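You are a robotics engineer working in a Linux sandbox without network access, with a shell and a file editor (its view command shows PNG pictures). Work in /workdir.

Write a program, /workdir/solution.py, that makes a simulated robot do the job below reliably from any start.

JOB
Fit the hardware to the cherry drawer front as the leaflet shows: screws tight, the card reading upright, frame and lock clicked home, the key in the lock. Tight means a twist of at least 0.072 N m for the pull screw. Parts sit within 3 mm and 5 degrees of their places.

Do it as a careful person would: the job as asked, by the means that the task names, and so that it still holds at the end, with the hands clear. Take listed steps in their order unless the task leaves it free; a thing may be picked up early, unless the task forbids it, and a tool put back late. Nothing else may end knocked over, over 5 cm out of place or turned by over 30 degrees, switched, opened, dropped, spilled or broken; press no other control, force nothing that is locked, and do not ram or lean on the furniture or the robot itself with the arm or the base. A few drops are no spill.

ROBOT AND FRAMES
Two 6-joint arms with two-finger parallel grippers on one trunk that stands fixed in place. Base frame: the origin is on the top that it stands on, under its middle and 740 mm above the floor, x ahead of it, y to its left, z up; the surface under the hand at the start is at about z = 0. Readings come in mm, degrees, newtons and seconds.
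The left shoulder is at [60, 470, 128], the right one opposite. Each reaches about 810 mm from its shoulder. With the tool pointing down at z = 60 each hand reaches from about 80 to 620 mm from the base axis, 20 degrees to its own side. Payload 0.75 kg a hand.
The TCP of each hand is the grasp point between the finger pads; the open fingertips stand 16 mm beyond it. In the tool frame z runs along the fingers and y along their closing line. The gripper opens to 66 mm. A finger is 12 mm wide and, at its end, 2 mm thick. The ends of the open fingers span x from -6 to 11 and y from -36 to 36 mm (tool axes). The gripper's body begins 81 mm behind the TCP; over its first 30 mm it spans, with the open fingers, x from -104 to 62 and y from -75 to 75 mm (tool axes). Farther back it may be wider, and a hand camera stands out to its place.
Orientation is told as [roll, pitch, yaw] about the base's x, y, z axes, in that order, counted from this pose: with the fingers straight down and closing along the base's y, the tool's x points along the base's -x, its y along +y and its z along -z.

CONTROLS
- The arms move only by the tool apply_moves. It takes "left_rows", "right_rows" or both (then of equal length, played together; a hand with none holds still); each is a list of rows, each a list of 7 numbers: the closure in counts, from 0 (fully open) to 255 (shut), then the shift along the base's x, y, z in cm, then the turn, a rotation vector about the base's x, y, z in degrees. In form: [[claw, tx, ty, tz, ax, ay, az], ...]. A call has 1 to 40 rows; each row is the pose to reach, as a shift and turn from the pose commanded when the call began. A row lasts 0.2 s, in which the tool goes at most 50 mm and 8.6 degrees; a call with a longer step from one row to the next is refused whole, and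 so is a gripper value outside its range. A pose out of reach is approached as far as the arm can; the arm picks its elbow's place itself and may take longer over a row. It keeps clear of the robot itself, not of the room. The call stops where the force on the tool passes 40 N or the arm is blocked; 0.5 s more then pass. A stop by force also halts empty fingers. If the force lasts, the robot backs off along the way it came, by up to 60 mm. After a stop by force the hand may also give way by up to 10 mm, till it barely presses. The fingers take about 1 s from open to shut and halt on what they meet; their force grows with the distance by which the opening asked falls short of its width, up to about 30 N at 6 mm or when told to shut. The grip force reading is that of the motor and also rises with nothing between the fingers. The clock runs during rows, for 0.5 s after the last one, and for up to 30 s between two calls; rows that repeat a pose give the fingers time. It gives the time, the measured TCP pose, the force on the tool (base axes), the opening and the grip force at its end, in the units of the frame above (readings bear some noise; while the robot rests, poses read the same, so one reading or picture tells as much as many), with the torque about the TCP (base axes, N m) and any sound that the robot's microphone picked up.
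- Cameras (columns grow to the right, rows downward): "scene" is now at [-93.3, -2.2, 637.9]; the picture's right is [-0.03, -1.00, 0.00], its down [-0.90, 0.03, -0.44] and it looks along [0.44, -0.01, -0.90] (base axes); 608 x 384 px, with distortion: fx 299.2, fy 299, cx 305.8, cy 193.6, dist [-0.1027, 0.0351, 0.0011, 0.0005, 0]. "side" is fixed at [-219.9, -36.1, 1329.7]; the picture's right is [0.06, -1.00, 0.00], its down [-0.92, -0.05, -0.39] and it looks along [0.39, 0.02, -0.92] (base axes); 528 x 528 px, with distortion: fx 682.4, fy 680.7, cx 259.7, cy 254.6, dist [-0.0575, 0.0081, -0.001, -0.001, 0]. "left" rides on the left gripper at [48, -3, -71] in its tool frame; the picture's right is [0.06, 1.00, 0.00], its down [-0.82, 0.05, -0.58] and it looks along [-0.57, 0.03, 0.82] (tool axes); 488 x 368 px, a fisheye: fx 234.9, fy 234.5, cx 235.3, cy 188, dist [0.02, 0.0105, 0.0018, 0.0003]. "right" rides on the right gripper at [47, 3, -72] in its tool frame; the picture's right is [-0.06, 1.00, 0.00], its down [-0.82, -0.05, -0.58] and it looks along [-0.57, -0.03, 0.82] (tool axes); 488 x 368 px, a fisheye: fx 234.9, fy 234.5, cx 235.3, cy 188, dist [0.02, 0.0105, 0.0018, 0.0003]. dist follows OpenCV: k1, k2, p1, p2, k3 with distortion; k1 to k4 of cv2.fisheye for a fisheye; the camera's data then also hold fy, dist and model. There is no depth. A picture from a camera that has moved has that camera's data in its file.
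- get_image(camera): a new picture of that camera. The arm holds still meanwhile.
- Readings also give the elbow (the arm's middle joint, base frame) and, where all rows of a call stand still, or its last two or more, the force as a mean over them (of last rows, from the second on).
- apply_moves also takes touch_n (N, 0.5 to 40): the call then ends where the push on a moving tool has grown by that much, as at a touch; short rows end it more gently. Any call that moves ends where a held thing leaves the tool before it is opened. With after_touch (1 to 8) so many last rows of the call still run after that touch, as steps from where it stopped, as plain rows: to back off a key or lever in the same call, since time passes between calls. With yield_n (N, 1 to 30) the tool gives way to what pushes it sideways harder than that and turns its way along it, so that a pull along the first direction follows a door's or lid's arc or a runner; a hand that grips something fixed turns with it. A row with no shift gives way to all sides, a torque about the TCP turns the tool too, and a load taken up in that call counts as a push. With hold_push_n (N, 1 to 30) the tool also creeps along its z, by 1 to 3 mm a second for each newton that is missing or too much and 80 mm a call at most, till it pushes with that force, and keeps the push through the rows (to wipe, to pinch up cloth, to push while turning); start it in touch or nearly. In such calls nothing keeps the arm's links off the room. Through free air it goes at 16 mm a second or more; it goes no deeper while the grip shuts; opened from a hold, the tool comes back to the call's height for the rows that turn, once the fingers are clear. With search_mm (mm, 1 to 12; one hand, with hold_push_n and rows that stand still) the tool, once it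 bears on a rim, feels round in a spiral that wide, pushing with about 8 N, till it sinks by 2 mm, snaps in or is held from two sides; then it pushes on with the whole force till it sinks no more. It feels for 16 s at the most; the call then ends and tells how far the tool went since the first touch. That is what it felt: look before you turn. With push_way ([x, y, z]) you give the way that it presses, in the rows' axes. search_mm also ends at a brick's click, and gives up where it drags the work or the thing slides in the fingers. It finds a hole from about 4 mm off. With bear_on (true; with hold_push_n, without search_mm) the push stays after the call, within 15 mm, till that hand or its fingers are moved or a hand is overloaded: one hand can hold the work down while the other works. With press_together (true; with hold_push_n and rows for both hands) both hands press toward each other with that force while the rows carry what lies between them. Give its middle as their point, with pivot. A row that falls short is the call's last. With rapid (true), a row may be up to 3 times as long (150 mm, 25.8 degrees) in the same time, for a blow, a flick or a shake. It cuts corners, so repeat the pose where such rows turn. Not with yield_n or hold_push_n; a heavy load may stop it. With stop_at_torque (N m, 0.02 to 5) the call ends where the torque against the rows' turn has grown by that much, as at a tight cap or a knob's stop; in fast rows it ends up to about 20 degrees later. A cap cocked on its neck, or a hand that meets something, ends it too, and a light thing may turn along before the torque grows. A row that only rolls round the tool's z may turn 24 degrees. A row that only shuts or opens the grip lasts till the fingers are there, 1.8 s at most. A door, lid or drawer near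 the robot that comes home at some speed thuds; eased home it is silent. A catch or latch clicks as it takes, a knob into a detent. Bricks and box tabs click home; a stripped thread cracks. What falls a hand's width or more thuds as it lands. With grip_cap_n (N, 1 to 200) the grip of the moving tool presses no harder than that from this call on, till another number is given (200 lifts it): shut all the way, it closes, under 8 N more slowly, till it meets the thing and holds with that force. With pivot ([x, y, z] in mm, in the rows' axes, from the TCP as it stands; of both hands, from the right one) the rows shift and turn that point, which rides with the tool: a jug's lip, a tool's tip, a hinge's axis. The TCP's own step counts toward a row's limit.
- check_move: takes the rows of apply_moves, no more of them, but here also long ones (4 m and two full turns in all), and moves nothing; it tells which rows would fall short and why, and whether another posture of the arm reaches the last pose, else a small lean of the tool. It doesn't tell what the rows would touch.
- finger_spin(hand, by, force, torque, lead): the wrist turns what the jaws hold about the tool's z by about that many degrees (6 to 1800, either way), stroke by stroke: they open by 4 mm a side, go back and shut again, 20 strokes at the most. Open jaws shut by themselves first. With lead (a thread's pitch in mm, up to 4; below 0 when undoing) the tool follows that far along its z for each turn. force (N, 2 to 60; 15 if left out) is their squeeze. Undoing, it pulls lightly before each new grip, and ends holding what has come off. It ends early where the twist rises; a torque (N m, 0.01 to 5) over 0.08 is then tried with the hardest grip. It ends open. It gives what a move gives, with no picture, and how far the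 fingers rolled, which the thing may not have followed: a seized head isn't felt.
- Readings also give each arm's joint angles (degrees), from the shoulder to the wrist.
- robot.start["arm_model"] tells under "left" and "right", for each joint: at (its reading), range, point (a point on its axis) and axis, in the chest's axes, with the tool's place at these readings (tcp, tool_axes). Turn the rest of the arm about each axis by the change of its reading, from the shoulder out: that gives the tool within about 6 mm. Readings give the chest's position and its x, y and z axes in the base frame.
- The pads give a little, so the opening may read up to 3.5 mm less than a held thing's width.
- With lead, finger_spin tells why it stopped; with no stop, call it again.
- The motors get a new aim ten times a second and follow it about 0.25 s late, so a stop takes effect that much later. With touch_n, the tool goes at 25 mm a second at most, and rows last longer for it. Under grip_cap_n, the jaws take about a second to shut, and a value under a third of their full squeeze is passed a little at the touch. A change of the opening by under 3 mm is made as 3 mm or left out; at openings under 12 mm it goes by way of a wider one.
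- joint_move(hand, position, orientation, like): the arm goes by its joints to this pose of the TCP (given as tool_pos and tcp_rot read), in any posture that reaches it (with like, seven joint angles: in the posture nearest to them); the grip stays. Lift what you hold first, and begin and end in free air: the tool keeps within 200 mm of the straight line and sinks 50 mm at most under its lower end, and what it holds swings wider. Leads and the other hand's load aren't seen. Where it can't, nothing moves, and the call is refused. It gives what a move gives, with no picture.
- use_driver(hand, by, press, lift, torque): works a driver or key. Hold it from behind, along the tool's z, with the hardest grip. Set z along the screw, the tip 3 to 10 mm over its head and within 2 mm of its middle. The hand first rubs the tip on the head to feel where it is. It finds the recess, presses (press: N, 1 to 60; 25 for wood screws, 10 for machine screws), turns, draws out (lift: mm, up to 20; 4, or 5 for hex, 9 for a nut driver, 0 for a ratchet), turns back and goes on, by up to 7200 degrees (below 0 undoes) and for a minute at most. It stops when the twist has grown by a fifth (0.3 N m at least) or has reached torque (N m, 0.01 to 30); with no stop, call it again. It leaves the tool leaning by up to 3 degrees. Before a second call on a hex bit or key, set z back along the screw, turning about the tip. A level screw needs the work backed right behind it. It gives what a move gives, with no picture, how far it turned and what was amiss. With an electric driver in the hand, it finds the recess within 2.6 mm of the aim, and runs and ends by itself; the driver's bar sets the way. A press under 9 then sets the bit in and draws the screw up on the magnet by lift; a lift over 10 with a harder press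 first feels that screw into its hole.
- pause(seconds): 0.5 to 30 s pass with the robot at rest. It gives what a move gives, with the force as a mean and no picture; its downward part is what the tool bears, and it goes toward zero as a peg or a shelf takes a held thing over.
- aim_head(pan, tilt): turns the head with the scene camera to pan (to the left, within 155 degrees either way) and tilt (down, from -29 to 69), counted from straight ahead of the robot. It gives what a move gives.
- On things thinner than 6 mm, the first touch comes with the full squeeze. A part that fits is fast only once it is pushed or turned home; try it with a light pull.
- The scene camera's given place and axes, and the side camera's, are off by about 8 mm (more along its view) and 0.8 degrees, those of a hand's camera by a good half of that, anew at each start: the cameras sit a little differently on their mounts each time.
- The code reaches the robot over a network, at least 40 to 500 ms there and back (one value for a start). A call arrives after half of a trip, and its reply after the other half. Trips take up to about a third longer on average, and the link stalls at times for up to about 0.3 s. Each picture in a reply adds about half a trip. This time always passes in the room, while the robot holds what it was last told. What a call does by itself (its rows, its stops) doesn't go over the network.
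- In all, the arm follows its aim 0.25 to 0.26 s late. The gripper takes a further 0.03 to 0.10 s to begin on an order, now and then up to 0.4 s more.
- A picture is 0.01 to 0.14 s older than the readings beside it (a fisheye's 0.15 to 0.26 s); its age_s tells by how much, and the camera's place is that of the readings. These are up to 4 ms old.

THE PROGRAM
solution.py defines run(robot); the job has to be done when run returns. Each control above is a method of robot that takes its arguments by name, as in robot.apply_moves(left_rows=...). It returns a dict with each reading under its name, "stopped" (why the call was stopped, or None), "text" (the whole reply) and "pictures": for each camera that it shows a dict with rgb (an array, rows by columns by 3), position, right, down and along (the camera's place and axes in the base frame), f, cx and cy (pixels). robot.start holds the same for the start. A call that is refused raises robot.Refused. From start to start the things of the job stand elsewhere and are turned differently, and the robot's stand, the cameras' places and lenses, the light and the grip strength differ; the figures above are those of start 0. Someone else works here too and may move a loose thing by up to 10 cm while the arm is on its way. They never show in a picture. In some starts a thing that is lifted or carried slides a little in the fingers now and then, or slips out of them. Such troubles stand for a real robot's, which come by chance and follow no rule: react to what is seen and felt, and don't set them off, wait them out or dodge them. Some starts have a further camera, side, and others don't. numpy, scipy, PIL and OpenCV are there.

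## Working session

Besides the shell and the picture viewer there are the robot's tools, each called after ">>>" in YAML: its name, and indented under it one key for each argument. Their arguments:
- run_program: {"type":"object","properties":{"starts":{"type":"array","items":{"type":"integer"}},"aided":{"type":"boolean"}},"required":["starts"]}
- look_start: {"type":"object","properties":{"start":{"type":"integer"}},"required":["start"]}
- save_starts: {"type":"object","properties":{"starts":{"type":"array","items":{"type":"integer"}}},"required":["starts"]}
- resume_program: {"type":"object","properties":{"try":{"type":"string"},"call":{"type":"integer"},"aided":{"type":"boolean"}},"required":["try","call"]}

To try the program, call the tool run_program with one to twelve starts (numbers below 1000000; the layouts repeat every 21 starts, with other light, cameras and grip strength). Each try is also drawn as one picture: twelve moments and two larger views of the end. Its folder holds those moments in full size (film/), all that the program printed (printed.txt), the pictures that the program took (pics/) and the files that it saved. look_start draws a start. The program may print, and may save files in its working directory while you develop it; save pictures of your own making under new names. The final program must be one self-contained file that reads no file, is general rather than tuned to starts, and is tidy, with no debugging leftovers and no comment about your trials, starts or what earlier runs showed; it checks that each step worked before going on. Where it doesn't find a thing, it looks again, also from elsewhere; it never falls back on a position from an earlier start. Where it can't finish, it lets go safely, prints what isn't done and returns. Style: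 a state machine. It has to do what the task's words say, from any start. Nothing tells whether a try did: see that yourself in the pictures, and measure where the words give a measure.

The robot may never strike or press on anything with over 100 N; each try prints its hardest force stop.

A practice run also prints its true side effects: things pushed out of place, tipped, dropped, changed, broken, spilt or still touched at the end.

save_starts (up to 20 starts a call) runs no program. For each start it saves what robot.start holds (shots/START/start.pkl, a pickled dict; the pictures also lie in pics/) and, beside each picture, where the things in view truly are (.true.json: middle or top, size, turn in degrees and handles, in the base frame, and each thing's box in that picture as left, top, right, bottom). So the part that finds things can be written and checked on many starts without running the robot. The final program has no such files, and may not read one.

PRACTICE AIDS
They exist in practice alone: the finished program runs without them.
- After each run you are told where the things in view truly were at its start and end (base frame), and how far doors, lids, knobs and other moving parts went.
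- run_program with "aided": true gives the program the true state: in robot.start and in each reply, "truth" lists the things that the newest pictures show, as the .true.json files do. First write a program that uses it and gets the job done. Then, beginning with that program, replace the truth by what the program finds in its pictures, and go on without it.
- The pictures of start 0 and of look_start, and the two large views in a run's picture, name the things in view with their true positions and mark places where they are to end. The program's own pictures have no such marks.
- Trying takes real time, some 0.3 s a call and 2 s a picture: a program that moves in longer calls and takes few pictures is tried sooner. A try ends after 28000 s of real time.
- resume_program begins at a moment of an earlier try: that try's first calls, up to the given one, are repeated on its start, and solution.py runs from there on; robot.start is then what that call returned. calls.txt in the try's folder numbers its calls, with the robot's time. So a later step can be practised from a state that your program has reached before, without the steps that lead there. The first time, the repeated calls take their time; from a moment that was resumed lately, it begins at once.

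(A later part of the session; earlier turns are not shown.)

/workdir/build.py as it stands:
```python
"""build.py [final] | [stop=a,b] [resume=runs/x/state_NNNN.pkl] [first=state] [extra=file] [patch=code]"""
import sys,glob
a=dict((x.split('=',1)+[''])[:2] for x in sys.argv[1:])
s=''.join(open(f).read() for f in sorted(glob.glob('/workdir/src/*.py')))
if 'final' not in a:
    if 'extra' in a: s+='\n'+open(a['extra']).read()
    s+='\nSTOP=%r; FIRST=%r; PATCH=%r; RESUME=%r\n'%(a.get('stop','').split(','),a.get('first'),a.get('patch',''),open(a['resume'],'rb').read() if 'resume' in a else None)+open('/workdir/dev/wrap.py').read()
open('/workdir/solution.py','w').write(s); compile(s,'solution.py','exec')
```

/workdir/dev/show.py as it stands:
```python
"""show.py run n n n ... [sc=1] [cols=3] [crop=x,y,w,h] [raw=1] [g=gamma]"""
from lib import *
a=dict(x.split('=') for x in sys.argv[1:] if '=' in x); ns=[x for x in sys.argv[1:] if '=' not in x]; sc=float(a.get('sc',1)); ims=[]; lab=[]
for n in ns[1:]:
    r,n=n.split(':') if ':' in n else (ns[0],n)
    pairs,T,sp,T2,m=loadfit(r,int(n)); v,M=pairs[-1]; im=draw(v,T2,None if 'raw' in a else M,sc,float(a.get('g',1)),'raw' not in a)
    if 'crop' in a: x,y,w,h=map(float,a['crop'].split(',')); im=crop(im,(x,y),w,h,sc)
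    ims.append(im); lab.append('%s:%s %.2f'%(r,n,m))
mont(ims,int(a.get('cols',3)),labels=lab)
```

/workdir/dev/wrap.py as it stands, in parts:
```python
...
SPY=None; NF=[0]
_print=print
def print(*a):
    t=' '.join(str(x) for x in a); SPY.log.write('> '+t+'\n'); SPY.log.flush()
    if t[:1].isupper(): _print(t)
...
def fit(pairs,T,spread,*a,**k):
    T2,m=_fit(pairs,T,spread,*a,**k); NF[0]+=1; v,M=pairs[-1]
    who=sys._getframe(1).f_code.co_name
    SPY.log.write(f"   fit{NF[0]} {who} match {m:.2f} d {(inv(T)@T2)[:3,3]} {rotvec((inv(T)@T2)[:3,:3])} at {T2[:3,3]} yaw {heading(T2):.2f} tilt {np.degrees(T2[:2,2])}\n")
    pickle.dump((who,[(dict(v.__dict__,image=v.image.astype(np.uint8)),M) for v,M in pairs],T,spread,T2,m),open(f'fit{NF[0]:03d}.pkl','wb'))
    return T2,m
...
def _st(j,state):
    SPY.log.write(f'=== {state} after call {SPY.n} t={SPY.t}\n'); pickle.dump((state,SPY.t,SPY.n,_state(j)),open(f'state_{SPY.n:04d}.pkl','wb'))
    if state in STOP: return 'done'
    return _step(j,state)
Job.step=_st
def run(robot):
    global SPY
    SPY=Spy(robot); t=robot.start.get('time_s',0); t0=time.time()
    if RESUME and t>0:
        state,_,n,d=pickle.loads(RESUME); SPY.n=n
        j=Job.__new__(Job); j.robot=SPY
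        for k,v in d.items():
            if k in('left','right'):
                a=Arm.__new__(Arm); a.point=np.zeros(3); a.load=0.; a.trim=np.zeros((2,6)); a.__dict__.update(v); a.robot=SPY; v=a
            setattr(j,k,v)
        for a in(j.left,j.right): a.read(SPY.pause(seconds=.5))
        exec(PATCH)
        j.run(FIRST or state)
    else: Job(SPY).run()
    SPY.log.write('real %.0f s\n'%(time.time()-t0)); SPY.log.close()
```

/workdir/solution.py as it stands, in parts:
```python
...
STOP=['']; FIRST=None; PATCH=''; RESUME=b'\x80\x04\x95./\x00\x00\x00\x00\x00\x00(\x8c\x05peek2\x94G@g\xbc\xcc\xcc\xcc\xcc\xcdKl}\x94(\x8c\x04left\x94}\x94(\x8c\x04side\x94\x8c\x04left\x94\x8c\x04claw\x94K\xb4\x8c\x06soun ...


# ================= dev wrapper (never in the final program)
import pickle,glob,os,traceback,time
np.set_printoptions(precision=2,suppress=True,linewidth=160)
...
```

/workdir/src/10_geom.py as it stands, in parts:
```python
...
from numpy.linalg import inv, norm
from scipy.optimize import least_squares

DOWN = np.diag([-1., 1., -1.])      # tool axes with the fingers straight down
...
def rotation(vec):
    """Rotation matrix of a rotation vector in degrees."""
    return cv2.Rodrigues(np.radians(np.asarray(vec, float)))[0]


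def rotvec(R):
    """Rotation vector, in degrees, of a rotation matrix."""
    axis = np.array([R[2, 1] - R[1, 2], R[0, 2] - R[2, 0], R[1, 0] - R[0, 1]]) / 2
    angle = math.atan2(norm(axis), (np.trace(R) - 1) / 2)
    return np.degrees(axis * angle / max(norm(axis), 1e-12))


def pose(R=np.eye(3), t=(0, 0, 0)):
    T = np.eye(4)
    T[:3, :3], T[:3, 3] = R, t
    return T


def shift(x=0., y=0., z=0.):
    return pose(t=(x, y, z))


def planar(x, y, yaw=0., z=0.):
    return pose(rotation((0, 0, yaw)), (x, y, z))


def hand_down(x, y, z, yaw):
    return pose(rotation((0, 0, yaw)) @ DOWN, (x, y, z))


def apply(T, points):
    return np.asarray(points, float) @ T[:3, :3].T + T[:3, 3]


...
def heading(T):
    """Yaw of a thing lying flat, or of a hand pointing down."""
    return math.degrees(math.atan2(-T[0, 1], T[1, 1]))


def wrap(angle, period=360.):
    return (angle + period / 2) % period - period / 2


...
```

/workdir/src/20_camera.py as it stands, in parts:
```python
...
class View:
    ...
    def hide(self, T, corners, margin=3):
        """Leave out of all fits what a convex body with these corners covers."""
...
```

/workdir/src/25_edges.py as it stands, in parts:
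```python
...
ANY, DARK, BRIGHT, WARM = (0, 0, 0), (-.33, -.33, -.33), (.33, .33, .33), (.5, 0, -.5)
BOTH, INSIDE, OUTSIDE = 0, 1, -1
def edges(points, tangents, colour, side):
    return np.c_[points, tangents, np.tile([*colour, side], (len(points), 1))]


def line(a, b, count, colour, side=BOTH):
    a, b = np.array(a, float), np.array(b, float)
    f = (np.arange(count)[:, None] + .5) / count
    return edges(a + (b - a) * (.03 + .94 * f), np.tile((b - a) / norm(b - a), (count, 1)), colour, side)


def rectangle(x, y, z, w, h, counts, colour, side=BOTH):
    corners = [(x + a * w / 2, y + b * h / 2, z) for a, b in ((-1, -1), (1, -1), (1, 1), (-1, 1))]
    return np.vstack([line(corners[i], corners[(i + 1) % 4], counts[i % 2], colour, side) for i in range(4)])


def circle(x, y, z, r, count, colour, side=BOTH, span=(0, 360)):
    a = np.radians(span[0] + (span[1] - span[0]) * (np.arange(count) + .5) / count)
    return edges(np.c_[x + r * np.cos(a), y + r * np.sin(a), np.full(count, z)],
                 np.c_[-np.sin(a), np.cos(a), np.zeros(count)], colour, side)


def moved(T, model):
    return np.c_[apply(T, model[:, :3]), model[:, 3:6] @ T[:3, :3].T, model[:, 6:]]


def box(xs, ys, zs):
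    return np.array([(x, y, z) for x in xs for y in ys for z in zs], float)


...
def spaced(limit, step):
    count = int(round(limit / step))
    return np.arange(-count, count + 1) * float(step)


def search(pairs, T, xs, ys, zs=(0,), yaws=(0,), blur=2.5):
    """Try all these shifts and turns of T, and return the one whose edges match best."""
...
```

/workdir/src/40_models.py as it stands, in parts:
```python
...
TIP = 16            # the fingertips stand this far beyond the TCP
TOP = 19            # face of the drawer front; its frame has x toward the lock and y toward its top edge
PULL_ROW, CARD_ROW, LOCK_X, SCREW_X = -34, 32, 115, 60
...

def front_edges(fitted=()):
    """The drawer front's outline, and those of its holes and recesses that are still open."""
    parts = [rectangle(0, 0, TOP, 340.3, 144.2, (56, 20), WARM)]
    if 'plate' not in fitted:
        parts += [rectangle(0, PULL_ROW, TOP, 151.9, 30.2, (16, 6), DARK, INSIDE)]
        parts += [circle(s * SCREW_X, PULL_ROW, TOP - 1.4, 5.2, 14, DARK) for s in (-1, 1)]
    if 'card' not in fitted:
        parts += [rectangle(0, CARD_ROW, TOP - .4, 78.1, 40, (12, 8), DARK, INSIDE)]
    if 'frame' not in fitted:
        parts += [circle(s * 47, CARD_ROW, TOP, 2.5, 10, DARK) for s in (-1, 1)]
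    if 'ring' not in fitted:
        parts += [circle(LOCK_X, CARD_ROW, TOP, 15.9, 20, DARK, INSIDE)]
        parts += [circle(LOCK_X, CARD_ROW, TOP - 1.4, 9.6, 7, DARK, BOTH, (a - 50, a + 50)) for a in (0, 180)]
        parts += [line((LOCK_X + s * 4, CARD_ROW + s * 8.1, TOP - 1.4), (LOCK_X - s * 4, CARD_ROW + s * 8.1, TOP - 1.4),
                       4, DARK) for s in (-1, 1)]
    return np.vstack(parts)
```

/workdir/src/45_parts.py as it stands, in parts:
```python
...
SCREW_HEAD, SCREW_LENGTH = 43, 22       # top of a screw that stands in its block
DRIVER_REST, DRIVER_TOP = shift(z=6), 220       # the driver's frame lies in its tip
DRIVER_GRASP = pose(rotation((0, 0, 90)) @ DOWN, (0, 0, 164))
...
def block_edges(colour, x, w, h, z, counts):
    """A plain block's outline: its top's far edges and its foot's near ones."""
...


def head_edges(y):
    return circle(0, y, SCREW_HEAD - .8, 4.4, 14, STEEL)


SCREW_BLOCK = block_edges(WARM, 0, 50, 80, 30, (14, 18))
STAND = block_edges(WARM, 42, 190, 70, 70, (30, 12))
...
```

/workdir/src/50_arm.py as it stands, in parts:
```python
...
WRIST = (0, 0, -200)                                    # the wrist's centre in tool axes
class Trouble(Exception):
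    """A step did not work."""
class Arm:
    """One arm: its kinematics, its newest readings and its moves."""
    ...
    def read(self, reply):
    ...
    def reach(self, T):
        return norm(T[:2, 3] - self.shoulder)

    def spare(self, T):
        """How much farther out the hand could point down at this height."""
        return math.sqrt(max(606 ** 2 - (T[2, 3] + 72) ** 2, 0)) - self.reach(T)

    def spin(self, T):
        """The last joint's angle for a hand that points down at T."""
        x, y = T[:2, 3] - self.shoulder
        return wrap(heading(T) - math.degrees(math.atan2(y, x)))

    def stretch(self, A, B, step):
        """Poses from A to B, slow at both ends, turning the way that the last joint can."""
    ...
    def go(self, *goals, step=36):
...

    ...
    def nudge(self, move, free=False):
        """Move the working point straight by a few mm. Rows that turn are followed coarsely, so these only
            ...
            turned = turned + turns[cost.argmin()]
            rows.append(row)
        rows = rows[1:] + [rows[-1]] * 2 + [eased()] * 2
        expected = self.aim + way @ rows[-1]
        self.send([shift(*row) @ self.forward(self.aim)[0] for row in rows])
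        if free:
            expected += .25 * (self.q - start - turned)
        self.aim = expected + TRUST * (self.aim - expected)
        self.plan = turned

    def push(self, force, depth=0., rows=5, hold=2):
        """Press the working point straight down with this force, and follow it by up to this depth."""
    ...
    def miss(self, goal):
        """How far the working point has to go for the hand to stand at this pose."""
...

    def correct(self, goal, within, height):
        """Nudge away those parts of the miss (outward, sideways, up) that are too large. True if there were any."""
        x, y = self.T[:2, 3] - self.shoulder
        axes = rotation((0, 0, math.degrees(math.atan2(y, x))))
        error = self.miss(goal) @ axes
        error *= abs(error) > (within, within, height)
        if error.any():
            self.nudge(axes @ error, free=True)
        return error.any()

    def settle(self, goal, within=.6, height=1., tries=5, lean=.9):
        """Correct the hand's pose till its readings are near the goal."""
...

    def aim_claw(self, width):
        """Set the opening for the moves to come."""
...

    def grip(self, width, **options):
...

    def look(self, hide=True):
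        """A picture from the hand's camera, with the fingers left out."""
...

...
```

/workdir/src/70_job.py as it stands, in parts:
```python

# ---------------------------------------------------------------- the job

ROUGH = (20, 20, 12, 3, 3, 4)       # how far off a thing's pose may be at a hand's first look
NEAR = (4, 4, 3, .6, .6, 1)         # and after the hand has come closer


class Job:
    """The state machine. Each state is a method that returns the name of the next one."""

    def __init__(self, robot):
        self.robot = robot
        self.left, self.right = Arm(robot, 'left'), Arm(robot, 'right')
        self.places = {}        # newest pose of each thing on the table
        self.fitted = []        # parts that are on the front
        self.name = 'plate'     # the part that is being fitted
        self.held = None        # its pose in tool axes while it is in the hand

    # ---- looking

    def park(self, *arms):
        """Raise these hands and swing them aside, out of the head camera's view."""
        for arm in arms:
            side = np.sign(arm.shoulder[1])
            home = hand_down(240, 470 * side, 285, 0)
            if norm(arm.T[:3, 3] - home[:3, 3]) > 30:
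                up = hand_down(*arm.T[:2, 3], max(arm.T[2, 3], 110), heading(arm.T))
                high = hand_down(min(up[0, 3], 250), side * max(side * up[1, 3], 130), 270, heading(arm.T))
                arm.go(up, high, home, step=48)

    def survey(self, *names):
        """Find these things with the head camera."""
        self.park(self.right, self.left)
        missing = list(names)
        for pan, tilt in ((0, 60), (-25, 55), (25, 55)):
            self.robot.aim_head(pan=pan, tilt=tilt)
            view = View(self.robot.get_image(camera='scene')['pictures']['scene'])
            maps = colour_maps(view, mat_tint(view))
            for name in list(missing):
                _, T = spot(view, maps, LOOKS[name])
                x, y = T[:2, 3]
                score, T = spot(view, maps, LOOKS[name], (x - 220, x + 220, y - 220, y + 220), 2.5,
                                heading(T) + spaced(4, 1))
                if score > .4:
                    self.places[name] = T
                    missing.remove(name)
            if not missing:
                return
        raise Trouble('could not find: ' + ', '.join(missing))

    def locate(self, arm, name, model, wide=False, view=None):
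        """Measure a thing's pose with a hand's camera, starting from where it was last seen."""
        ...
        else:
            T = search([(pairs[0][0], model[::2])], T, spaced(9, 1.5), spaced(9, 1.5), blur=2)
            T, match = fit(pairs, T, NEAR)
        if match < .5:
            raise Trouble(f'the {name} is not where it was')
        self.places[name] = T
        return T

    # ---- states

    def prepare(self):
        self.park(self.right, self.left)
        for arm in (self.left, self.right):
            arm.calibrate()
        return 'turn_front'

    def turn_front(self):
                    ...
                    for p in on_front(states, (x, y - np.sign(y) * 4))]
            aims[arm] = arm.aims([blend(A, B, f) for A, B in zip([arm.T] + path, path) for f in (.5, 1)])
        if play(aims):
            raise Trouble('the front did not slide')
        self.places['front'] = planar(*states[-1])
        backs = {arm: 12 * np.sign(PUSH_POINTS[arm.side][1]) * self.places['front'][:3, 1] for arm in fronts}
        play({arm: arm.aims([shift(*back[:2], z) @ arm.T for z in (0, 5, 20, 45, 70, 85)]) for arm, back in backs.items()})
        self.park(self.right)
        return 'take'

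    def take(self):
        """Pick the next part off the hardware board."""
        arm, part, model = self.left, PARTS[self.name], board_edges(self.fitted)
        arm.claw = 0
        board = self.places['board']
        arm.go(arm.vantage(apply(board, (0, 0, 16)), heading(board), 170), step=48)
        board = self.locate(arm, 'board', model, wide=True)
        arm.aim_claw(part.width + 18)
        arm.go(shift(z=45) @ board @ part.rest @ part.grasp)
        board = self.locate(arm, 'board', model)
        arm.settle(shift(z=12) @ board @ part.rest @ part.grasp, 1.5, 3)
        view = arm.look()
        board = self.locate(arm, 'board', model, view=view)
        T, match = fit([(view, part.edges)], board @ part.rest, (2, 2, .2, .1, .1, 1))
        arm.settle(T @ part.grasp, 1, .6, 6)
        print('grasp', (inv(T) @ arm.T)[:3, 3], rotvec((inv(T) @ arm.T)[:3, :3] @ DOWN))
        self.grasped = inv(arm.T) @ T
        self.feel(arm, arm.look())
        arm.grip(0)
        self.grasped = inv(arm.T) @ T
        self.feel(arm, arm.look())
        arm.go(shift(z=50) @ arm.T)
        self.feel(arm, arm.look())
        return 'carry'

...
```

View /workdir/runs/046_start0/film.png

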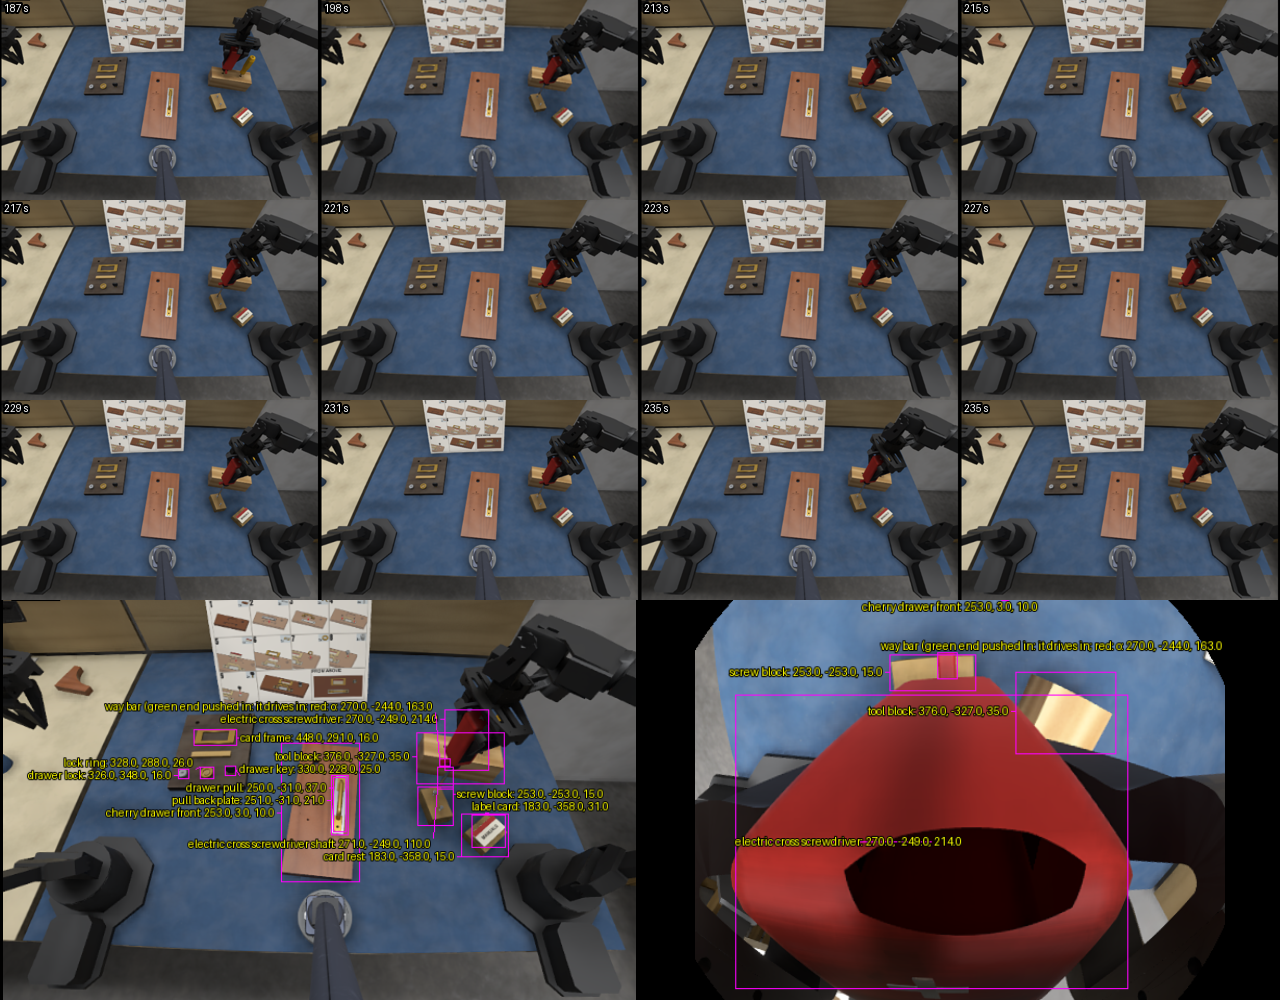

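```bash
cd /workdir && cp -r src /tmp/src_047 && python3 - <<'E'
s=open('src/10_geom.py').read()
s=s.replace("from scipy.optimize import least_squares\n","")
open('src/10_geom.py','w').write(s)

s=open('src/40_models.py').read()
s=s[:s.index("def front_edges")]+'''def front_edges(fitted=()):
    """The drawer front's outline, those of its holes and recesses that are still open, and of what is fitted."""
    parts = [rectangle(0, 0, TOP, 340.3, 144.2, (56, 20), WARM)]
    if 'plate' not in fitted:
        parts += [rectangle(0, PULL_ROW, TOP, 151.9, 30.2, (16, 6), DARK, INSIDE)]
        parts += [circle(s * SCREW_X, PULL_ROW, TOP - 1.4, 5.2, 14, DARK) for s in (-1, 1)]
    if 'card' not in fitted:
        parts += [rectangle(0, CARD_ROW, TOP - .4, 78.1, 40, (12, 8), DARK, INSIDE)]
    if 'frame' not in fitted:
        parts += [circle(s * 47, CARD_ROW, TOP, 2.5, 10, DARK) for s in (-1, 1)]
    if 'ring' not in fitted:
        parts += [circle(LOCK_X, CARD_ROW, TOP, 15.9, 20, DARK, INSIDE)]
        parts += [circle(LOCK_X, CARD_ROW, TOP - 1.4, 9.6, 7, DARK, BOTH, (a - 50, a + 50)) for a in (0, 180)]
        parts += [line((LOCK_X + s * 4, CARD_ROW + s * 8.1, TOP - 1.4), (LOCK_X - s * 4, CARD_ROW + s * 8.1, TOP - 1.4),
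                       4, DARK) for s in (-1, 1)]
    return np.vstack(parts)
'''
open('src/40_models.py','w').write(s)

s=open('src/45_parts.py').read()
tail=s[s.index("DRIVER_REST, DRIVER_TOP"):]
tail=tail.replace('''def head_edges(y):
    return circle(0, y, SCREW_HEAD - .8, 4.4, 14, STEEL)


''','')
head='''

def grasp(x, z, yaw=0, lean=0):
    """A hand pose with the fingertips at (x, 0, z), leaning toward its camera's side."""
    return planar(x, 0, yaw, z) @ pose(rotation((0, -lean, 0)) @ DOWN) @ shift(z=-TIP)


class Part:
    """A piece of hardware. Its frame lies in the middle of the face that it rests on when fitted."""

    def __init__(self, stand, rest, home, entry, width, grasps, body, outline, turn):
        self.stand, self.rest, self.home = stand, rest, home    # its pose on its stand, and on the front
        self.entry = entry                                      # how far it goes into the front
        self.width = width                                      # between the fingers
        self.grasps = grasps                                    # hand poses, each with what it costs
        self.body, self.edges = box(*body), np.vstack(outline)
        self.turn = turn                                        # how far it may be turned as it enters


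BRASS, NOT_BRASS = (.5, .4, -.4), (-.5, -.4, .4)
RED, PALE, STEEL = (.5, -.5, -.3), (-.2, .5, .5), (-.5, 0, .5)
FOOT = TOP + 7          # top of the pull's feet


def screw(side):
    return Part('screws', shift(0, 20 * side, 21), planar(SCREW_X * side, PULL_ROW, 90 + 90 * side, FOOT - 10), 10, 8.8,
                [(grasp(0, 16, 0, lean), lean / 2) for lean in (10, 20, 30)], ((-4, 4), (-4, 4), (0, 22)),
                [circle(0, 0, 21.2, 4.4, 14, ANY, BOTH, (-100, 100)), circle(0, 0, 18, 4.4, 10, ANY, BOTH, (110, 250)),
                 circle(0, 0, 22, 2.9, 14, ANY)], 180)


PARTS = {
    'plate': Part('board', shift(0, -26, 24), shift(0, PULL_ROW, TOP - 1.4), 1.4, 28, [(grasp(-16, 0), 0)],
                  ((-75, 75), (-14, 14), (0, 3)),
                  [rectangle(0, 0, 3, 149.7, 27.8, (30, 8), ANY, INSIDE)]
                  + [circle(s * SCREW_X, 0, 3, 5.5, 14, ANY) for s in (-1, 1)], .4),
    'pull': Part('board', shift(0, 90, 16), shift(0, PULL_ROW, TOP + 1.6), 6, 11, [(grasp(-8, 22), 0)],
                 ((-70, 70), (-9, 9), (-6, 36)),
                 [circle(-SCREW_X, 0, 4, 3, 12, ANY)]
                 + [line((s * 69.5, -s * 8.5, 4), (s * 69.5, s * 8.5, 4), 8, ANY, INSIDE) for s in (-1, 1)]
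                 + [line(*((-69.5, s * 8.5, 4), (-42, s * 8.5, 4))[::-s], 10, ANY, INSIDE) for s in (-1, 1)]
                 + [line(*((60, s * 8.5, 4), (69.5, s * 8.5, 4))[::-s], 4, ANY, INSIDE) for s in (-1, 1)]
                 + [line((s * 32, s * 5.5, 30.5), (-s * 32, s * 5.5, 30.5), 14, ANY) for s in (-1, 1)], .4),
    'near screw': screw(-1),
    'far screw': screw(1),
    'card': Part('card', shift(z=30), shift(0, CARD_ROW, TOP - 2.5), 2.5, 38,
                 [(grasp(x, -.6, yaw, lean), abs(lean) + abs(x) / 3)
                  for x in (-15, 0, 15) for yaw in (0, 180) for lean in (-15, -8, 0, 8, 15)],
                 ((-38, 38), (-19, 19), (0, 2)),
                 [line((-38, -19, 2), (38, -19, 2), 20, BRIGHT, INSIDE), line((38, 8.4, 2), (-38, 8.4, 2), 20, PALE),
                  line((38, -19, 2), (38, 8, 2), 10, BRIGHT, INSIDE), line((-38, 8, 2), (-38, -19, 2), 10, BRIGHT, INSIDE)], .3),
    'frame': Part('board', shift(0, 35, 16), shift(0, CARD_ROW, TOP), 7, 48, [(grasp(0, 1.2), 0)],
                  ((-52, 52), (-24, 24), (-7, 6)),
                  [rectangle(0, 0, 6, 102.7, 47.4, (22, 12), ANY, INSIDE),
                   rectangle(0, 0, 6, 72, 32.4, (14, 8), ANY, OUTSIDE)], .4),
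    'ring': Part('board', shift(0, -85, 24), shift(LOCK_X, CARD_ROW, TOP - 1.4), 1.4, 30, [(grasp(0, 1.2), 0)],
                 ((-15, 15), (-15, 15), (0, 4)),
                 [circle(0, 0, 4, 15.05, 36, BRASS), circle(0, 0, 4, 9.8, 24, NOT_BRASS)], 180),
    'lock': Part('board', shift(-60, -85, 22), shift(LOCK_X, CARD_ROW, TOP + 2.6), 18, 24, [(grasp(0, -2), 0)],
                 ((-12, 12), (-12, 12), (-18, 6)),
                 [circle(0, 0, 4.6, 12, 20, ANY, INSIDE), rectangle(0, 0, 6, 7.5, 2.5, (6, 3), DARK)], 1.5),
    'key': Part('board', shift(60, -85, 3), shift(LOCK_X, CARD_ROW, TOP + 8.5 - 18), 18, 6, [(grasp(0, 27), 0)],
                ((-4, 4), (-1.5, 1.5), (0, 30)),
                [line((-3.5, -1, 0), (-3.5, -1, 12), 8, ANY), line((-3.5, 1, 12), (-3.5, 1, 0), 8, ANY),
                 line((-3.5, .5, 0), (-3.5, -.5, 0), 4, ANY)], 1.5),
}
'''
open('src/45_parts.py','w').write(head+"\n"+tail)
E
grep -n "def \|^[A-Z_]* =" src/45_parts.py | tail -12; grep -n "fit" runs/032_start0/log.txt | cut -c1-150 | head -24
```

```text
11:    def __init__(self, stand, rest, home, entry, width, grasps, body, outline, turn):
22:FOOT = TOP + 7          # top of the pull's feet
25:def screw(side):
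32:PARTS = {
69:DRIVER_GRASP = pose(rotation((0, 0, 90)) @ DOWN, (0, 0, 164))
72:def quartered(*parts):
76:def block_edges(colour, x, w, h, z, counts):
81:SCREW_BLOCK = block_edges(WARM, 0, 50, 80, 30, (14, 18))
82:STAND = block_edges(WARM, 42, 190, 70, 70, (30, 12))
83:DRIVER_CAP = quartered(line((1.25, -1.25, 220), (5.25, -1.25, 220), 3, PALE), line((5.25, -1.25, 220), (5.25, 1.25, 220), 2, PALE),
86:DRIVER_FACE = np.vstack([line(*((s * 20, -19.6, z), (s * 20, -19.6, z + 58))[::s], 14, RED) for s in (-1, 1) for z in (94, 152)]
88:DRIVER_BODY = box((-21, 21), (-21, 21), (86, 220))
8:   fit1 locate match 0.99 d [ 0.97  0.2  -0.49] [-0.24  0.23  0.34] at [415.94 292.66  -0.95] yaw -86.03 tilt [-0.51 -0.96]
11:   fit2 locate match 0.77 d [-1.4   0.14  0.61] [ 0.18 -0.33 -0.31] at [411.69 290.76  -0.41] yaw -86.35 tilt [-0.71 -0.64]
14:   fit3 locate match 0.97 d [-1.12  0.04  2.68] [ 0.13  0.05 -0.05] at [411.63 291.85   2.29] yaw -86.40 tilt [-0.83 -0.7 ]
15:   fit4 take match 0.60 d [ 1.25 -0.82  0.  ] [-0.    0.    0.01] at [329.81 225.3    3.29] yaw -86.39 tilt [-0.83 -0.7 ]
21:   fit5 feel match 0.00 d [ 0. -0.  0.] [ 0. -0.  0.] at [329.39 226.93   3.55] yaw -86.49 tilt [-0.82 -0.72]
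25:   fit6 feel match 0.00 d [0. 0. 0.] [-0.  0. -0.] at [329.51 226.82   3.56] yaw -86.47 tilt [-0.83 -0.71]
29:   fit7 feel match 0.25 d [2.39 0.18 0.02] [-0.01  0.02 -0.01] at [328.98 225.19  50.95] yaw -86.63 tilt [-0.44 -0.92]
34:   fit8 feel match 0.60 d [1.17 2.18 0.01] [-0.2  -0.01 -0.24] at [378.24  28.39  96.33] yaw -3.41 tilt [-0.84 -2.68]
36:   fit9 locate match 1.00 d [ 4.16 -1.11 -2.93] [-0.15 -0.08  0.44] at [260.73  -2.5   -0.82] yaw -2.78 tilt [-0.75  0.01]
40:   fit10 feel match 0.75 d [0.09 1.89 0.  ] [-0.13 -0.01 -0.25] at [372.46  23.98  37.  ] yaw -3.02 tilt [-0.66 -0.03]
42:   fit11 locate match 1.00 d [0.4  0.1  0.18] [ 0.    0.08 -0.2 ] at [259.63  -2.35  -0.66] yaw -2.98 tilt [-0.67  0.  ]
47:   fit12 feel match 0.60 d [1.27 2.19 0.01] [-0.15  0.   -0.26] at [377.64  24.07  42.19] yaw -3.03 tilt [-0.85  0.22]
49:   fit13 locate match 1.00 d [-1.44 -0.07  0.12] [-0.03  0.1   0.01] at [259.68  -2.42  -0.54] yaw -2.98 tilt [-0.57  0.02]
54:   fit14 feel match 0.65 d [-1.06  0.3  -0.01] [ 0.02 -0.02 -0.02] at [374.14  23.21  31.14] yaw -2.41 tilt [-0.62 -0.25]
56:   fit15 locate match 1.00 d [2.73 0.13 0.06] [ 0.05 -0.04 -0.02] at [259.42  -2.28  -0.49] yaw -3.00 tilt [-0.61 -0.02]
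61:   fit16 feel match 0.60 d [-2.28  1.28 -0.01] [-0.08 -0.04 -0.1 ] at [374.06  23.25  31.9 ] yaw -2.55 tilt [-0.74  0.17]
63:   fit17 locate match 1.00 d [ 1.44 -0.17 -0.34] [ 0.03 -0.02 -0.1 ] at [259.36  -2.44  -0.83] yaw -3.10 tilt [-0.64 -0.05]
68:   fit18 feel match 0.35 d [1.16 0.24 0.01] [-0.    0.01 -0.02] at [378.64  20.78  32.08] yaw -2.58 tilt [-0.94  0.49]
70:   fit19 locate match 1.00 d [0.09 0.   0.27] [-0. -0.  0.] at [259.44  -2.45  -0.56] yaw -3.09 tilt [-0.64 -0.05]
75:   fit20 feel match 0.35 d [ 1.13 -0.23  0.01] [0.   0.01 0.03] at [375.59  23.27  30.77] yaw -2.48 tilt [-0.59 -0.03]
77:   fit21 locate match 1.00 d [ 3.05  0.04 -0.08] [0.05 0.   0.02] at [259.49  -2.41  -0.64] yaw -3.07 tilt [-0.64 -0.1 ]
81:   fit22 feel match 0.60 d [1.21 2.15 0.01] [-0.18 -0.   -0.25] at [375.94  25.59  26.44] yaw -2.79 tilt [-0.68  0.27]
83:   fit23 locate match 1.00 d [-1.32 -0.    0.09] [-0.04 -0.02 -0.03] at [259.68  -2.42  -0.55] yaw -3.10 tilt [-0.66 -0.06]
87:   fit24 feel match 0.60 d [1.17 2.13 0.01] [-0.2  -0.01 -0.23] at [376.03  25.04  20.93] yaw -2.65 tilt [-0.91  0.57]
```

```bash
cd /workdir && python3 dev/show.py 32 3 4 6 7 8 14 cols=3 sc=3.4 crop=240,130,130,150 raw=1 g=0.6
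```

```text
(no output)
```

View /tmp/m.png

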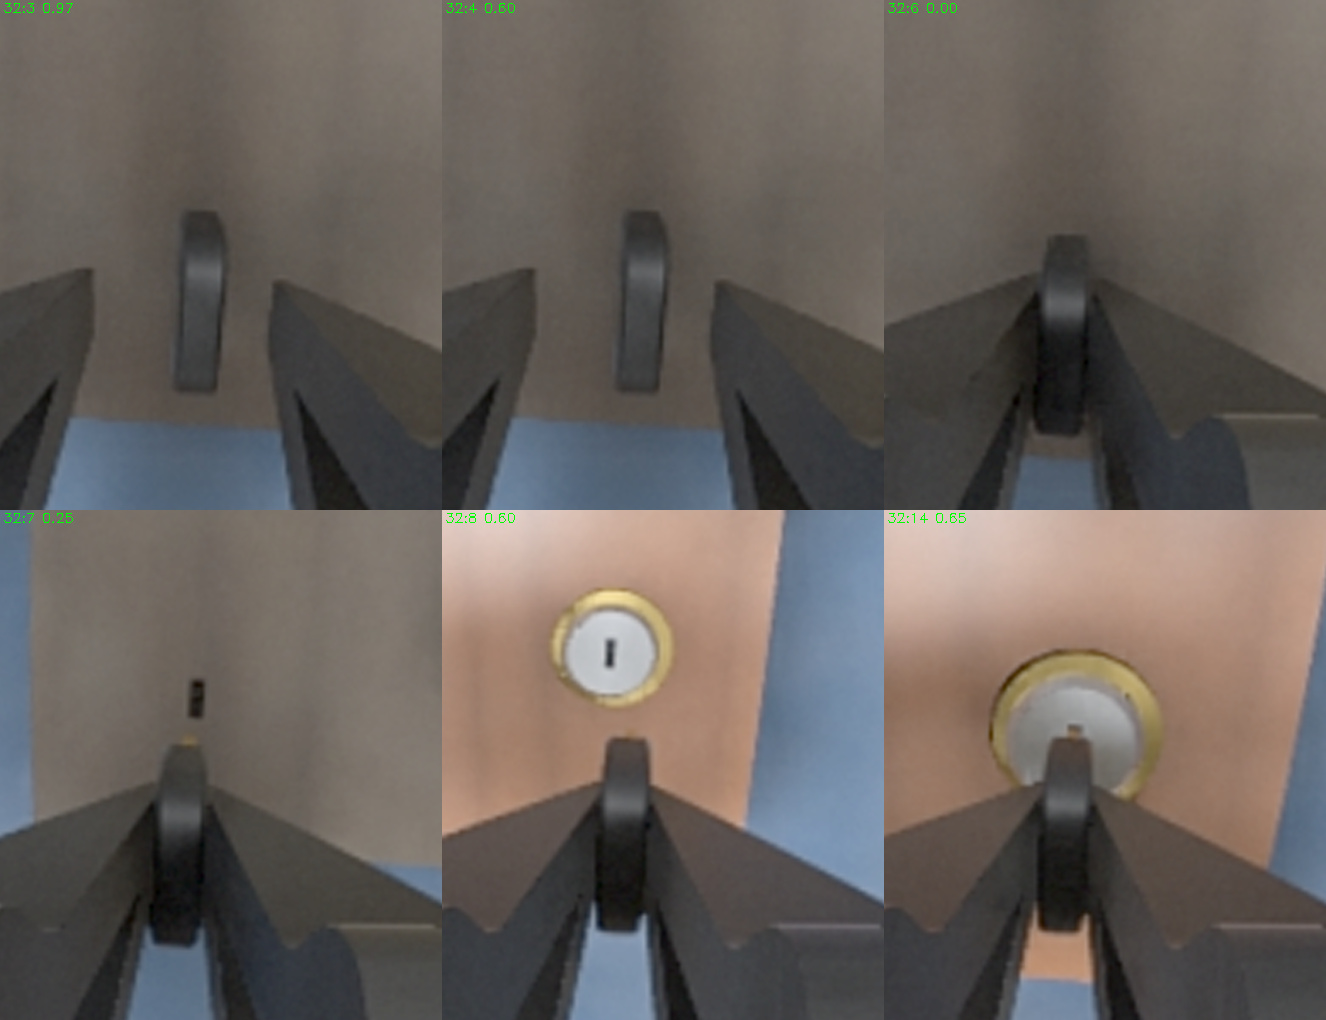

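```bash
cd /workdir && python3 - <<'E'
s=open('src/45_parts.py').read()
s=s.replace("18, 6, [(grasp(0, 27), 0)],\n                ((-4, 4), (-1.5, 1.5), (0, 30)),","18, 6, [(grasp(0, 25, 0, 20), 0)],\n                ((-11, 11), (-3, 3), (22, 44)),")
s=s.replace("""[line((-3.5, -1, 0), (-3.5, -1, 12), 8, ANY), line((-3.5, 1, 12), (-3.5, 1, 0), 8, ANY),
                 line((-3.5, .5, 0), (-3.5, -.5, 0), 4, ANY)], 1.5)""","""[line((-3.5, -1, 0), (-3.5, -1, 12), 8, BRASS), line((-3.5, 1, 12), (-3.5, 1, 0), 8, BRASS),
                 line((-3.5, .5, 0), (-3.5, -.5, 0), 4, BRASS)], 1.5)""")
s=s.replace("SCREW_BLOCK = block_edges(WARM, 0, 50, 80, 30, (14, 18))\nSTAND = block_edges(WARM, 42, 190, 70, 70, (30, 12))\n","""STANDS = {'board': rectangle(0, 0, 16, 190, 240, (26, 32), (.4, 0, -.6), INSIDE),
          'screws': block_edges(WARM, 0, 50, 80, 30, (14, 18)),
          'card': block_edges(WARM, 0, 80, 60, 22, (14, 12)),
          'driver': block_edges(WARM, 42, 190, 70, 70, (30, 12))}
""")
s+='''

def stand_edges(stand, gone=()):
    """A stand's outline and those of the parts that are still on it."""
    return np.vstack([STANDS[stand]] + [moved(part.rest, part.edges) for name, part in PARTS.items()
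                                        if part.stand == stand and name not in (*gone, 'key')])
'''
open('src/45_parts.py','w').write(s)

s=open('src/50_arm.py').read()
s=s.replace("""        return norm(T[:2, 3] - self.shoulder)
""","""        return norm(apply(T, WRIST)[:2] - self.shoulder)

    def bearing(self, T):
        x, y = apply(T, WRIST)[:2] - self.shoulder
        return math.degrees(math.atan2(y, x))
""")
s=s.replace('''        """How much farther out the hand could point down at this height."""
        return math.sqrt(max(606 ** 2 - (T[2, 3] + 72) ** 2, 0)) - self.reach(T)''','''        """How much farther out the hand could go at this height."""
        return math.sqrt(max(606 ** 2 - (apply(T, WRIST)[2] - 128) ** 2, 0)) - self.reach(T)''')
s=s.replace("""        x, y = T[:2, 3] - self.shoulder
        return wrap(heading(T) - math.degrees(math.atan2(y, x)))""","""        return wrap(heading(T) - self.bearing(T))""")
s=s.replace("""        x, y = self.T[:2, 3] - self.shoulder
        axes = rotation((0, 0, math.degrees(math.atan2(y, x))))
""","""        axes = rotation((0, 0, self.bearing(self.T)))
""")
s=s.replace("        self.plan = turned\n","")
open('src/50_arm.py','w').write(s)

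old=open('src/70_job.py').read()
turn=old[old.index("    def prepare(self):"):old.index("    def take(self):")]
open('src/70_job.py','w').write('''

# ---------------------------------------------------------------- the job

ROUGH = (20, 20, 12, 3, 3, 4)       # how far off a thing's pose may be at a hand's first look
NEAR = (4, 4, 3, .6, .6, 1)         # and after the hand has come closer
GRIPPER = np.array([(-104, -75, -230), (66, 75, -50)])      # corners of the gripper's body in tool axes
CARRY = 75                          # things are carried with their lowest point this high


class Job:
    """The state machine. Each state is a method that returns the name of the next one."""

    def __init__(self, robot):
        self.robot = robot
        self.left, self.right = Arm(robot, 'left'), Arm(robot, 'right')
        self.places = {}        # newest pose of each thing on the table
        self.fitted = {}        # parts that are on the front, with their poses there
        self.name = None        # the part that is being fitted
        self.grasped = None     # its pose in tool axes as the fingers closed
        self.held = None        # and at the newest look

    @property
    def part(self):
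        return PARTS[self.name]

    @property
    def arm(self):
        """The arm on the side where the present part is kept."""
        return self.left if self.part.stand == 'board' else self.right

    # ---- getting about

    def clearance(self, T):
        """The gap between the gripper's body at T and the two screwdrivers in their stand."""
        if 'driver' not in self.places:
            return np.inf
        local = apply(inv(T) @ self.places['driver'], UPRIGHTS[:, :3])
        return (norm(local - np.clip(local, *GRIPPER), axis=1) - UPRIGHTS[:, 3]).min()

    def travel(self, arm, goal):
        """Take a hand to a pose, by a detour if the straight way leads near the screwdrivers."""
        start = arm.T
        need = min(25, self.clearance(start), self.clearance(goal)) - 2

        def cost(stops):
            poses = [T for A, B in zip([start] + stops, stops) for T in arm.stretch(A, B, 60)]
            return (sum(norm(B[:3, 3] - A[:3, 3]) for A, B in zip([start] + stops, stops))
                    + 100 * max(need - min(map(self.clearance, poses)), 0)
                    + 20 * max(max(max(10 - arm.spare(T), 150 - arm.reach(T), 0) for T in poses[:-1]), 0))

        routes = [[goal]]
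        if cost([goal]) > norm(goal[:3, 3] - start[:3, 3]) + 1:
            for x, y, z in box(spaced(140, 70), spaced(140, 70), (0,)).tolist() + [(0, 0, 170)]:
                routes += [[shift(x, y, z) @ start, goal], [shift(x, y, z) @ goal, goal]]
        arm.go(*min(routes, key=cost), step=45)

    def park(self, *arms):
        """Raise these hands and swing them aside, out of the head camera's view."""
        for arm in arms:
            side = np.sign(arm.shoulder[1])
            home = hand_down(240, 470 * side, 285, 0)
            if norm(arm.T[:3, 3] - home[:3, 3]) > 30:
                up = shift(z=max(110 - arm.T[2, 3], 0)) @ arm.T
                high = hand_down(min(up[0, 3], 250), side * max(side * up[1, 3], 130), 270, heading(arm.T))
                arm.go(up, high, home, step=48)

    # ---- looking

'''+old[old.index("    def survey(self"):old.index("    # ---- states")]+'''    def front_model(self):
        """The front's edges, with those of the fitted parts that the next one goes into."""
        shown = {'near screw': 'pull', 'far screw': 'pull', 'lock': 'ring', 'key': 'lock'}.get(self.name)
        model = front_edges(self.fitted)
        return np.vstack([model, moved(self.fitted[shown], SEATS[shown])]) if shown else model

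    def target(self):
        """Where the present part belongs, in the base frame."""
        under = {'near screw': 'pull', 'far screw': 'pull', 'key': 'lock'}.get(self.name)
        offset = self.fitted[under] @ inv(PARTS[under].home) if under else np.eye(4)
        return self.places['front'] @ offset @ self.part.home

    def feel(self, view):
        """Measure how the part sits in the hand, and leave it out of the picture for further fits."""
        T, match = fit([(view, self.part.edges)], self.arm.T @ self.grasped, (1, 1.5, .15, .7, .7, 2))
        view.hide(T, self.part.body)
        self.held = inv(self.arm.T) @ T
        self.arm.point = apply(self.held, (0, 0, self.part.body[:, 2].min()))
        d = inv(self.grasped) @ self.held
        print('held', d[:3, 3], rotvec(d[:3, :3]), round(match, 2))

    def sight(self, wide=False):
        """Look at the held part and the front. Returns the part's shift and turn from its place."""
        view = self.arm.look()
        self.feel(view)
        self.locate(self.arm, 'front', self.front_model(), wide, view)
        off = inv(self.target()) @ self.arm.T @ self.held
        print('   off', off[:3, 3], rotvec(off[:3, :3]))
        return np.r_[off[:3, 3], rotvec(off[:3, :3])]

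    def inspect(self):
        """Look at the part where it lies on the front. Returns its shift and turn from its place."""
        part, view = self.part, self.arm.look()
        clear = view.hidden.copy()
        view.hide(self.target(), part.body, 6)
        front = self.locate(self.arm, 'front', self.front_model(), view=view)
        view.hidden = clear
        T = search([(view, part.edges)], self.target(), spaced(8, 1), spaced(8, 1), blur=1.5)
        T, match = fit([(view, part.edges)], T, (2, 2, 2, 1, 1, 2))
        self.lying = inv(front) @ T
        off = inv(self.target()) @ T
        print('   lies', off[:3, 3], rotvec(off[:3, :3]))
        return np.r_[off[:3, 3], rotvec(off[:3, :3])]

    # ---- states

'''+turn.replace("return 'take'","return 'choose'")+'''    def choose(self):
        """Go on with the leaflet's next step."""
        for self.name in PARTS:
            if self.name not in self.fitted:
                other = self.right if self.arm is self.left else self.left
                if abs(other.T[1, 3]) < 300:
                    self.park(other)
                return 'take'
        return 'done'

    def pick_grasp(self, T):
        """The best of the part's grasps, if it stands at T, for the screwdrivers and the arm's joints."""
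        arm, spins = self.arm, range(0, 360, 15) if self.part.stand == 'screws' else (0,)
        poses = [(T @ planar(0, 0, spin), G, cost) for G, cost in self.part.grasps for spin in spins]

        def cost(choice):
            H = choice[0] @ choice[1]
            gap = min(self.clearance(H), self.clearance(shift(z=50) @ H))
            eye = norm(apply(H, (66, 0, -50))[:2] - arm.shoulder)
            return (choice[2] + 3 * max(18 - gap, 0) - .05 * min(gap, 60) + max(abs(arm.spin(H)) - 130, 0)
                    + abs(arm.spin(H)) / 100 + max(130 - eye, 0) + max(150 - arm.reach(H), 0))

        turned, G, _ = min(poses, key=cost)
        print('grasp gap', self.clearance(turned @ G), 'spin', arm.spin(turned @ G), G[:3, 3])
        return inv(T) @ turned, G

    def take(self):
        """Pick the part off its stand."""
        arm, part = self.arm, self.part
        model = stand_edges(part.stand, self.fitted)
        arm.point = np.zeros(3)
        arm.aim_claw(part.width + 18)
        spin, G = self.pick_grasp(self.places[part.stand] @ part.rest)
        for height in (80, 40, 14):
            goal = shift(z=height) @ self.places[part.stand] @ part.rest @ spin @ G
            if height == 80:
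                self.travel(arm, goal)
            else:
                arm.go(goal, step=25)
            view = arm.look()
            stand = self.locate(arm, part.stand, model, height == 80, view)
        T = stand @ part.rest @ spin
        if self.name != 'key':
            T, match = fit([(view, part.edges)], T, (2, 2, .2, .1, .1, 1))
        arm.settle(shift(z=4) @ T @ G, 1, 1.5)
        arm.settle(T @ G, .8, .5, 7)
        view = arm.look()
        T = self.locate(arm, part.stand, model, view=view) @ part.rest @ spin
        if self.name != 'key':
            T, match = fit([(view, part.edges)], T, (2, 2, .2, .1, .1, 1))
        d = inv(T @ G) @ arm.T
        print('grasp', d[:3, 3], rotvec(d[:3, :3]))
        self.grasped = inv(arm.T) @ T
        self.grasped[1, 3] = 0
        arm.grip(0, grip_cap_n=CARD_GRIP if self.name == 'card' else 200)
        print('width', arm.width, arm.reply[arm.side + '_grasp_force'])
        self.feel(arm.look())
        for rise in (6, 12):
            arm.nudge(T[:3, 2] * rise)
        arm.go(shift(z=CARRY - apply(arm.T, arm.point)[2]) @ arm.T)
        self.feel(arm.look())
        return 'carry'

    def over_home(self, height):
        """The hand's pose that has the held part this high over its place."""
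        return self.target() @ shift(z=height) @ inv(self.held)

    def carry(self):
        self.travel(self.arm, self.over_home(CARRY - TOP + self.part.entry))
        self.sight(wide=True)
        self.arm.go(self.over_home(self.part.entry + 14), step=25)
        self.sight()
        return 'seat'

    def align(self, height, within=.3):
        """Bring the held part this high over its place, looking after every correction."""
        arm = self.arm
        for _ in range(8):
            arm.settle(self.over_home(height), .8 * within, .8, 3, lean=2)
            off = self.sight()
            tip = (inv(self.target()) @ arm.T @ [*arm.point, 1])[:2]
            if abs(off[5]) > self.part.turn or norm(off[3:5]) > 1.5:
                arm.go(self.over_home(height + 4), step=12)
                self.sight()
            elif abs(tip).max() < within and abs(off[2] - height) < 1.2:
                return

    def seat(self):
        arm, part = self.arm, self.part
        for attempt in range(4):
            self.align(part.entry + 1.5 - min(0, apply(inv(self.held), (0, 0, TIP))[2] if part.entry < 3 else 0))
            arm.nudge(arm.miss(self.over_home(part.entry - 2.5)))
            off = self.sight()
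            if off[2] < part.entry - 1.2 or part.entry < 3:
                break
            arm.nudge((0, 0, off[2] - part.entry + 2.5 + 2))
            self.sight()
        else:
            raise Trouble('did not go in')
        for height in np.r_[np.arange(part.entry - 6, 0, -4), 0] if part.entry > 3 else ():
            arm.nudge(arm.miss(self.over_home(height)))
            if self.sight()[2] > height + 2:
                break
        arm.grip(part.width + 8, grip_cap_n=200)
        arm.point = np.zeros(3)
        arm.nudge((0, 0, 10))
        arm.go(shift(z=20) @ arm.T)
        self.inspect()
        return 'press' if self.name in ('lock', 'frame') else 'check'

    def press(self):
        arm, part = self.arm, self.part
        arm.aim_claw({'lock': 9, 'frame': 38}[self.name])
        arm.point = np.array([0, 0, TIP])
        top = lambda z: self.places['front'] @ self.lying @ grasp(0, part.body[:, 2].max() + z)
        arm.go(top(10))
        self.inspect()
        arm.settle(top(2), .4)
        for force in (8, 16, 24):
            arm.push(force, 4 if force == 8 else 1)
            print('pushed', force, arm.reply['text'][-60:].split(chr(10))[-1], arm.miss(top(0)))
        arm.push(0, -3)
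        arm.go(shift(z=30) @ arm.T)
        self.inspect()
        return 'check'

    def check(self):
        self.fitted[self.name] = self.lying
        self.arm.go(shift(z=CARRY + TIP - self.arm.T[2, 3]) @ self.arm.T)
        return 'choose'

    def run(self, state='prepare'):
        while state != 'done':
            state = self.step(state)

    def step(self, state):
        return getattr(self, state)()


def run(robot):
    Job(robot).run()
''')
s=open('src/45_parts.py').read()
s=s.replace("DRIVER_REST, DRIVER_TOP","""SEATS = {'pull': np.vstack([moved(planar(0, 0, yaw), PARTS['pull'].edges[:12]) for yaw in (0, 180)]
                           + [rectangle(s * 55.7, 0, 4, 27.6, 17, (10, 8), BRASS, INSIDE) for s in (-1, 1)]),
         'ring': PARTS['ring'].edges, 'lock': PARTS['lock'].edges}
CARD_GRIP = 6
UPRIGHTS = np.array([(0, 0, z, 26) for z in range(100, 225, 20)] + [(84, 0, z, 16) for z in range(110, 195, 20)])
DRIVER_REST, DRIVER_TOP""",1)
open('src/45_parts.py','w').write(s)
s=open('dev/wrap.py').read()
s=s.replace("a.point=np.zeros(3); a.load=0.; a.trim=np.zeros((2,6)); ","a.point=np.zeros(3); a.load=0.; ")
s=s.replace("    else: Job(SPY).run()\n","""    else:
        j=Job(SPY); exec(PATCH); j.run()
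""")
s=s.replace("def run(robot):\n    global SPY\n","""def run(robot):
    try: _run(robot)
    except Exception as e: SPY.log.write('EXC '+traceback.format_exc()); _print('EXC',repr(e)[:200]); SPY.log.close()
def _run(robot):
    global SPY
""")
s=s.replace("SPY.log.write(f'=== {state} after","SPY.log.write(f'=== {state} {getattr(j,\"name\",None)} after")
s=s.replace("    if state in STOP: return 'done'","    if state in STOP or f'{state}:{getattr(j,\"name\",0)}' in STOP: return 'done'")
open('dev/wrap.py','w').write(s)
E
python3 build.py
```

```text
(no output)
```

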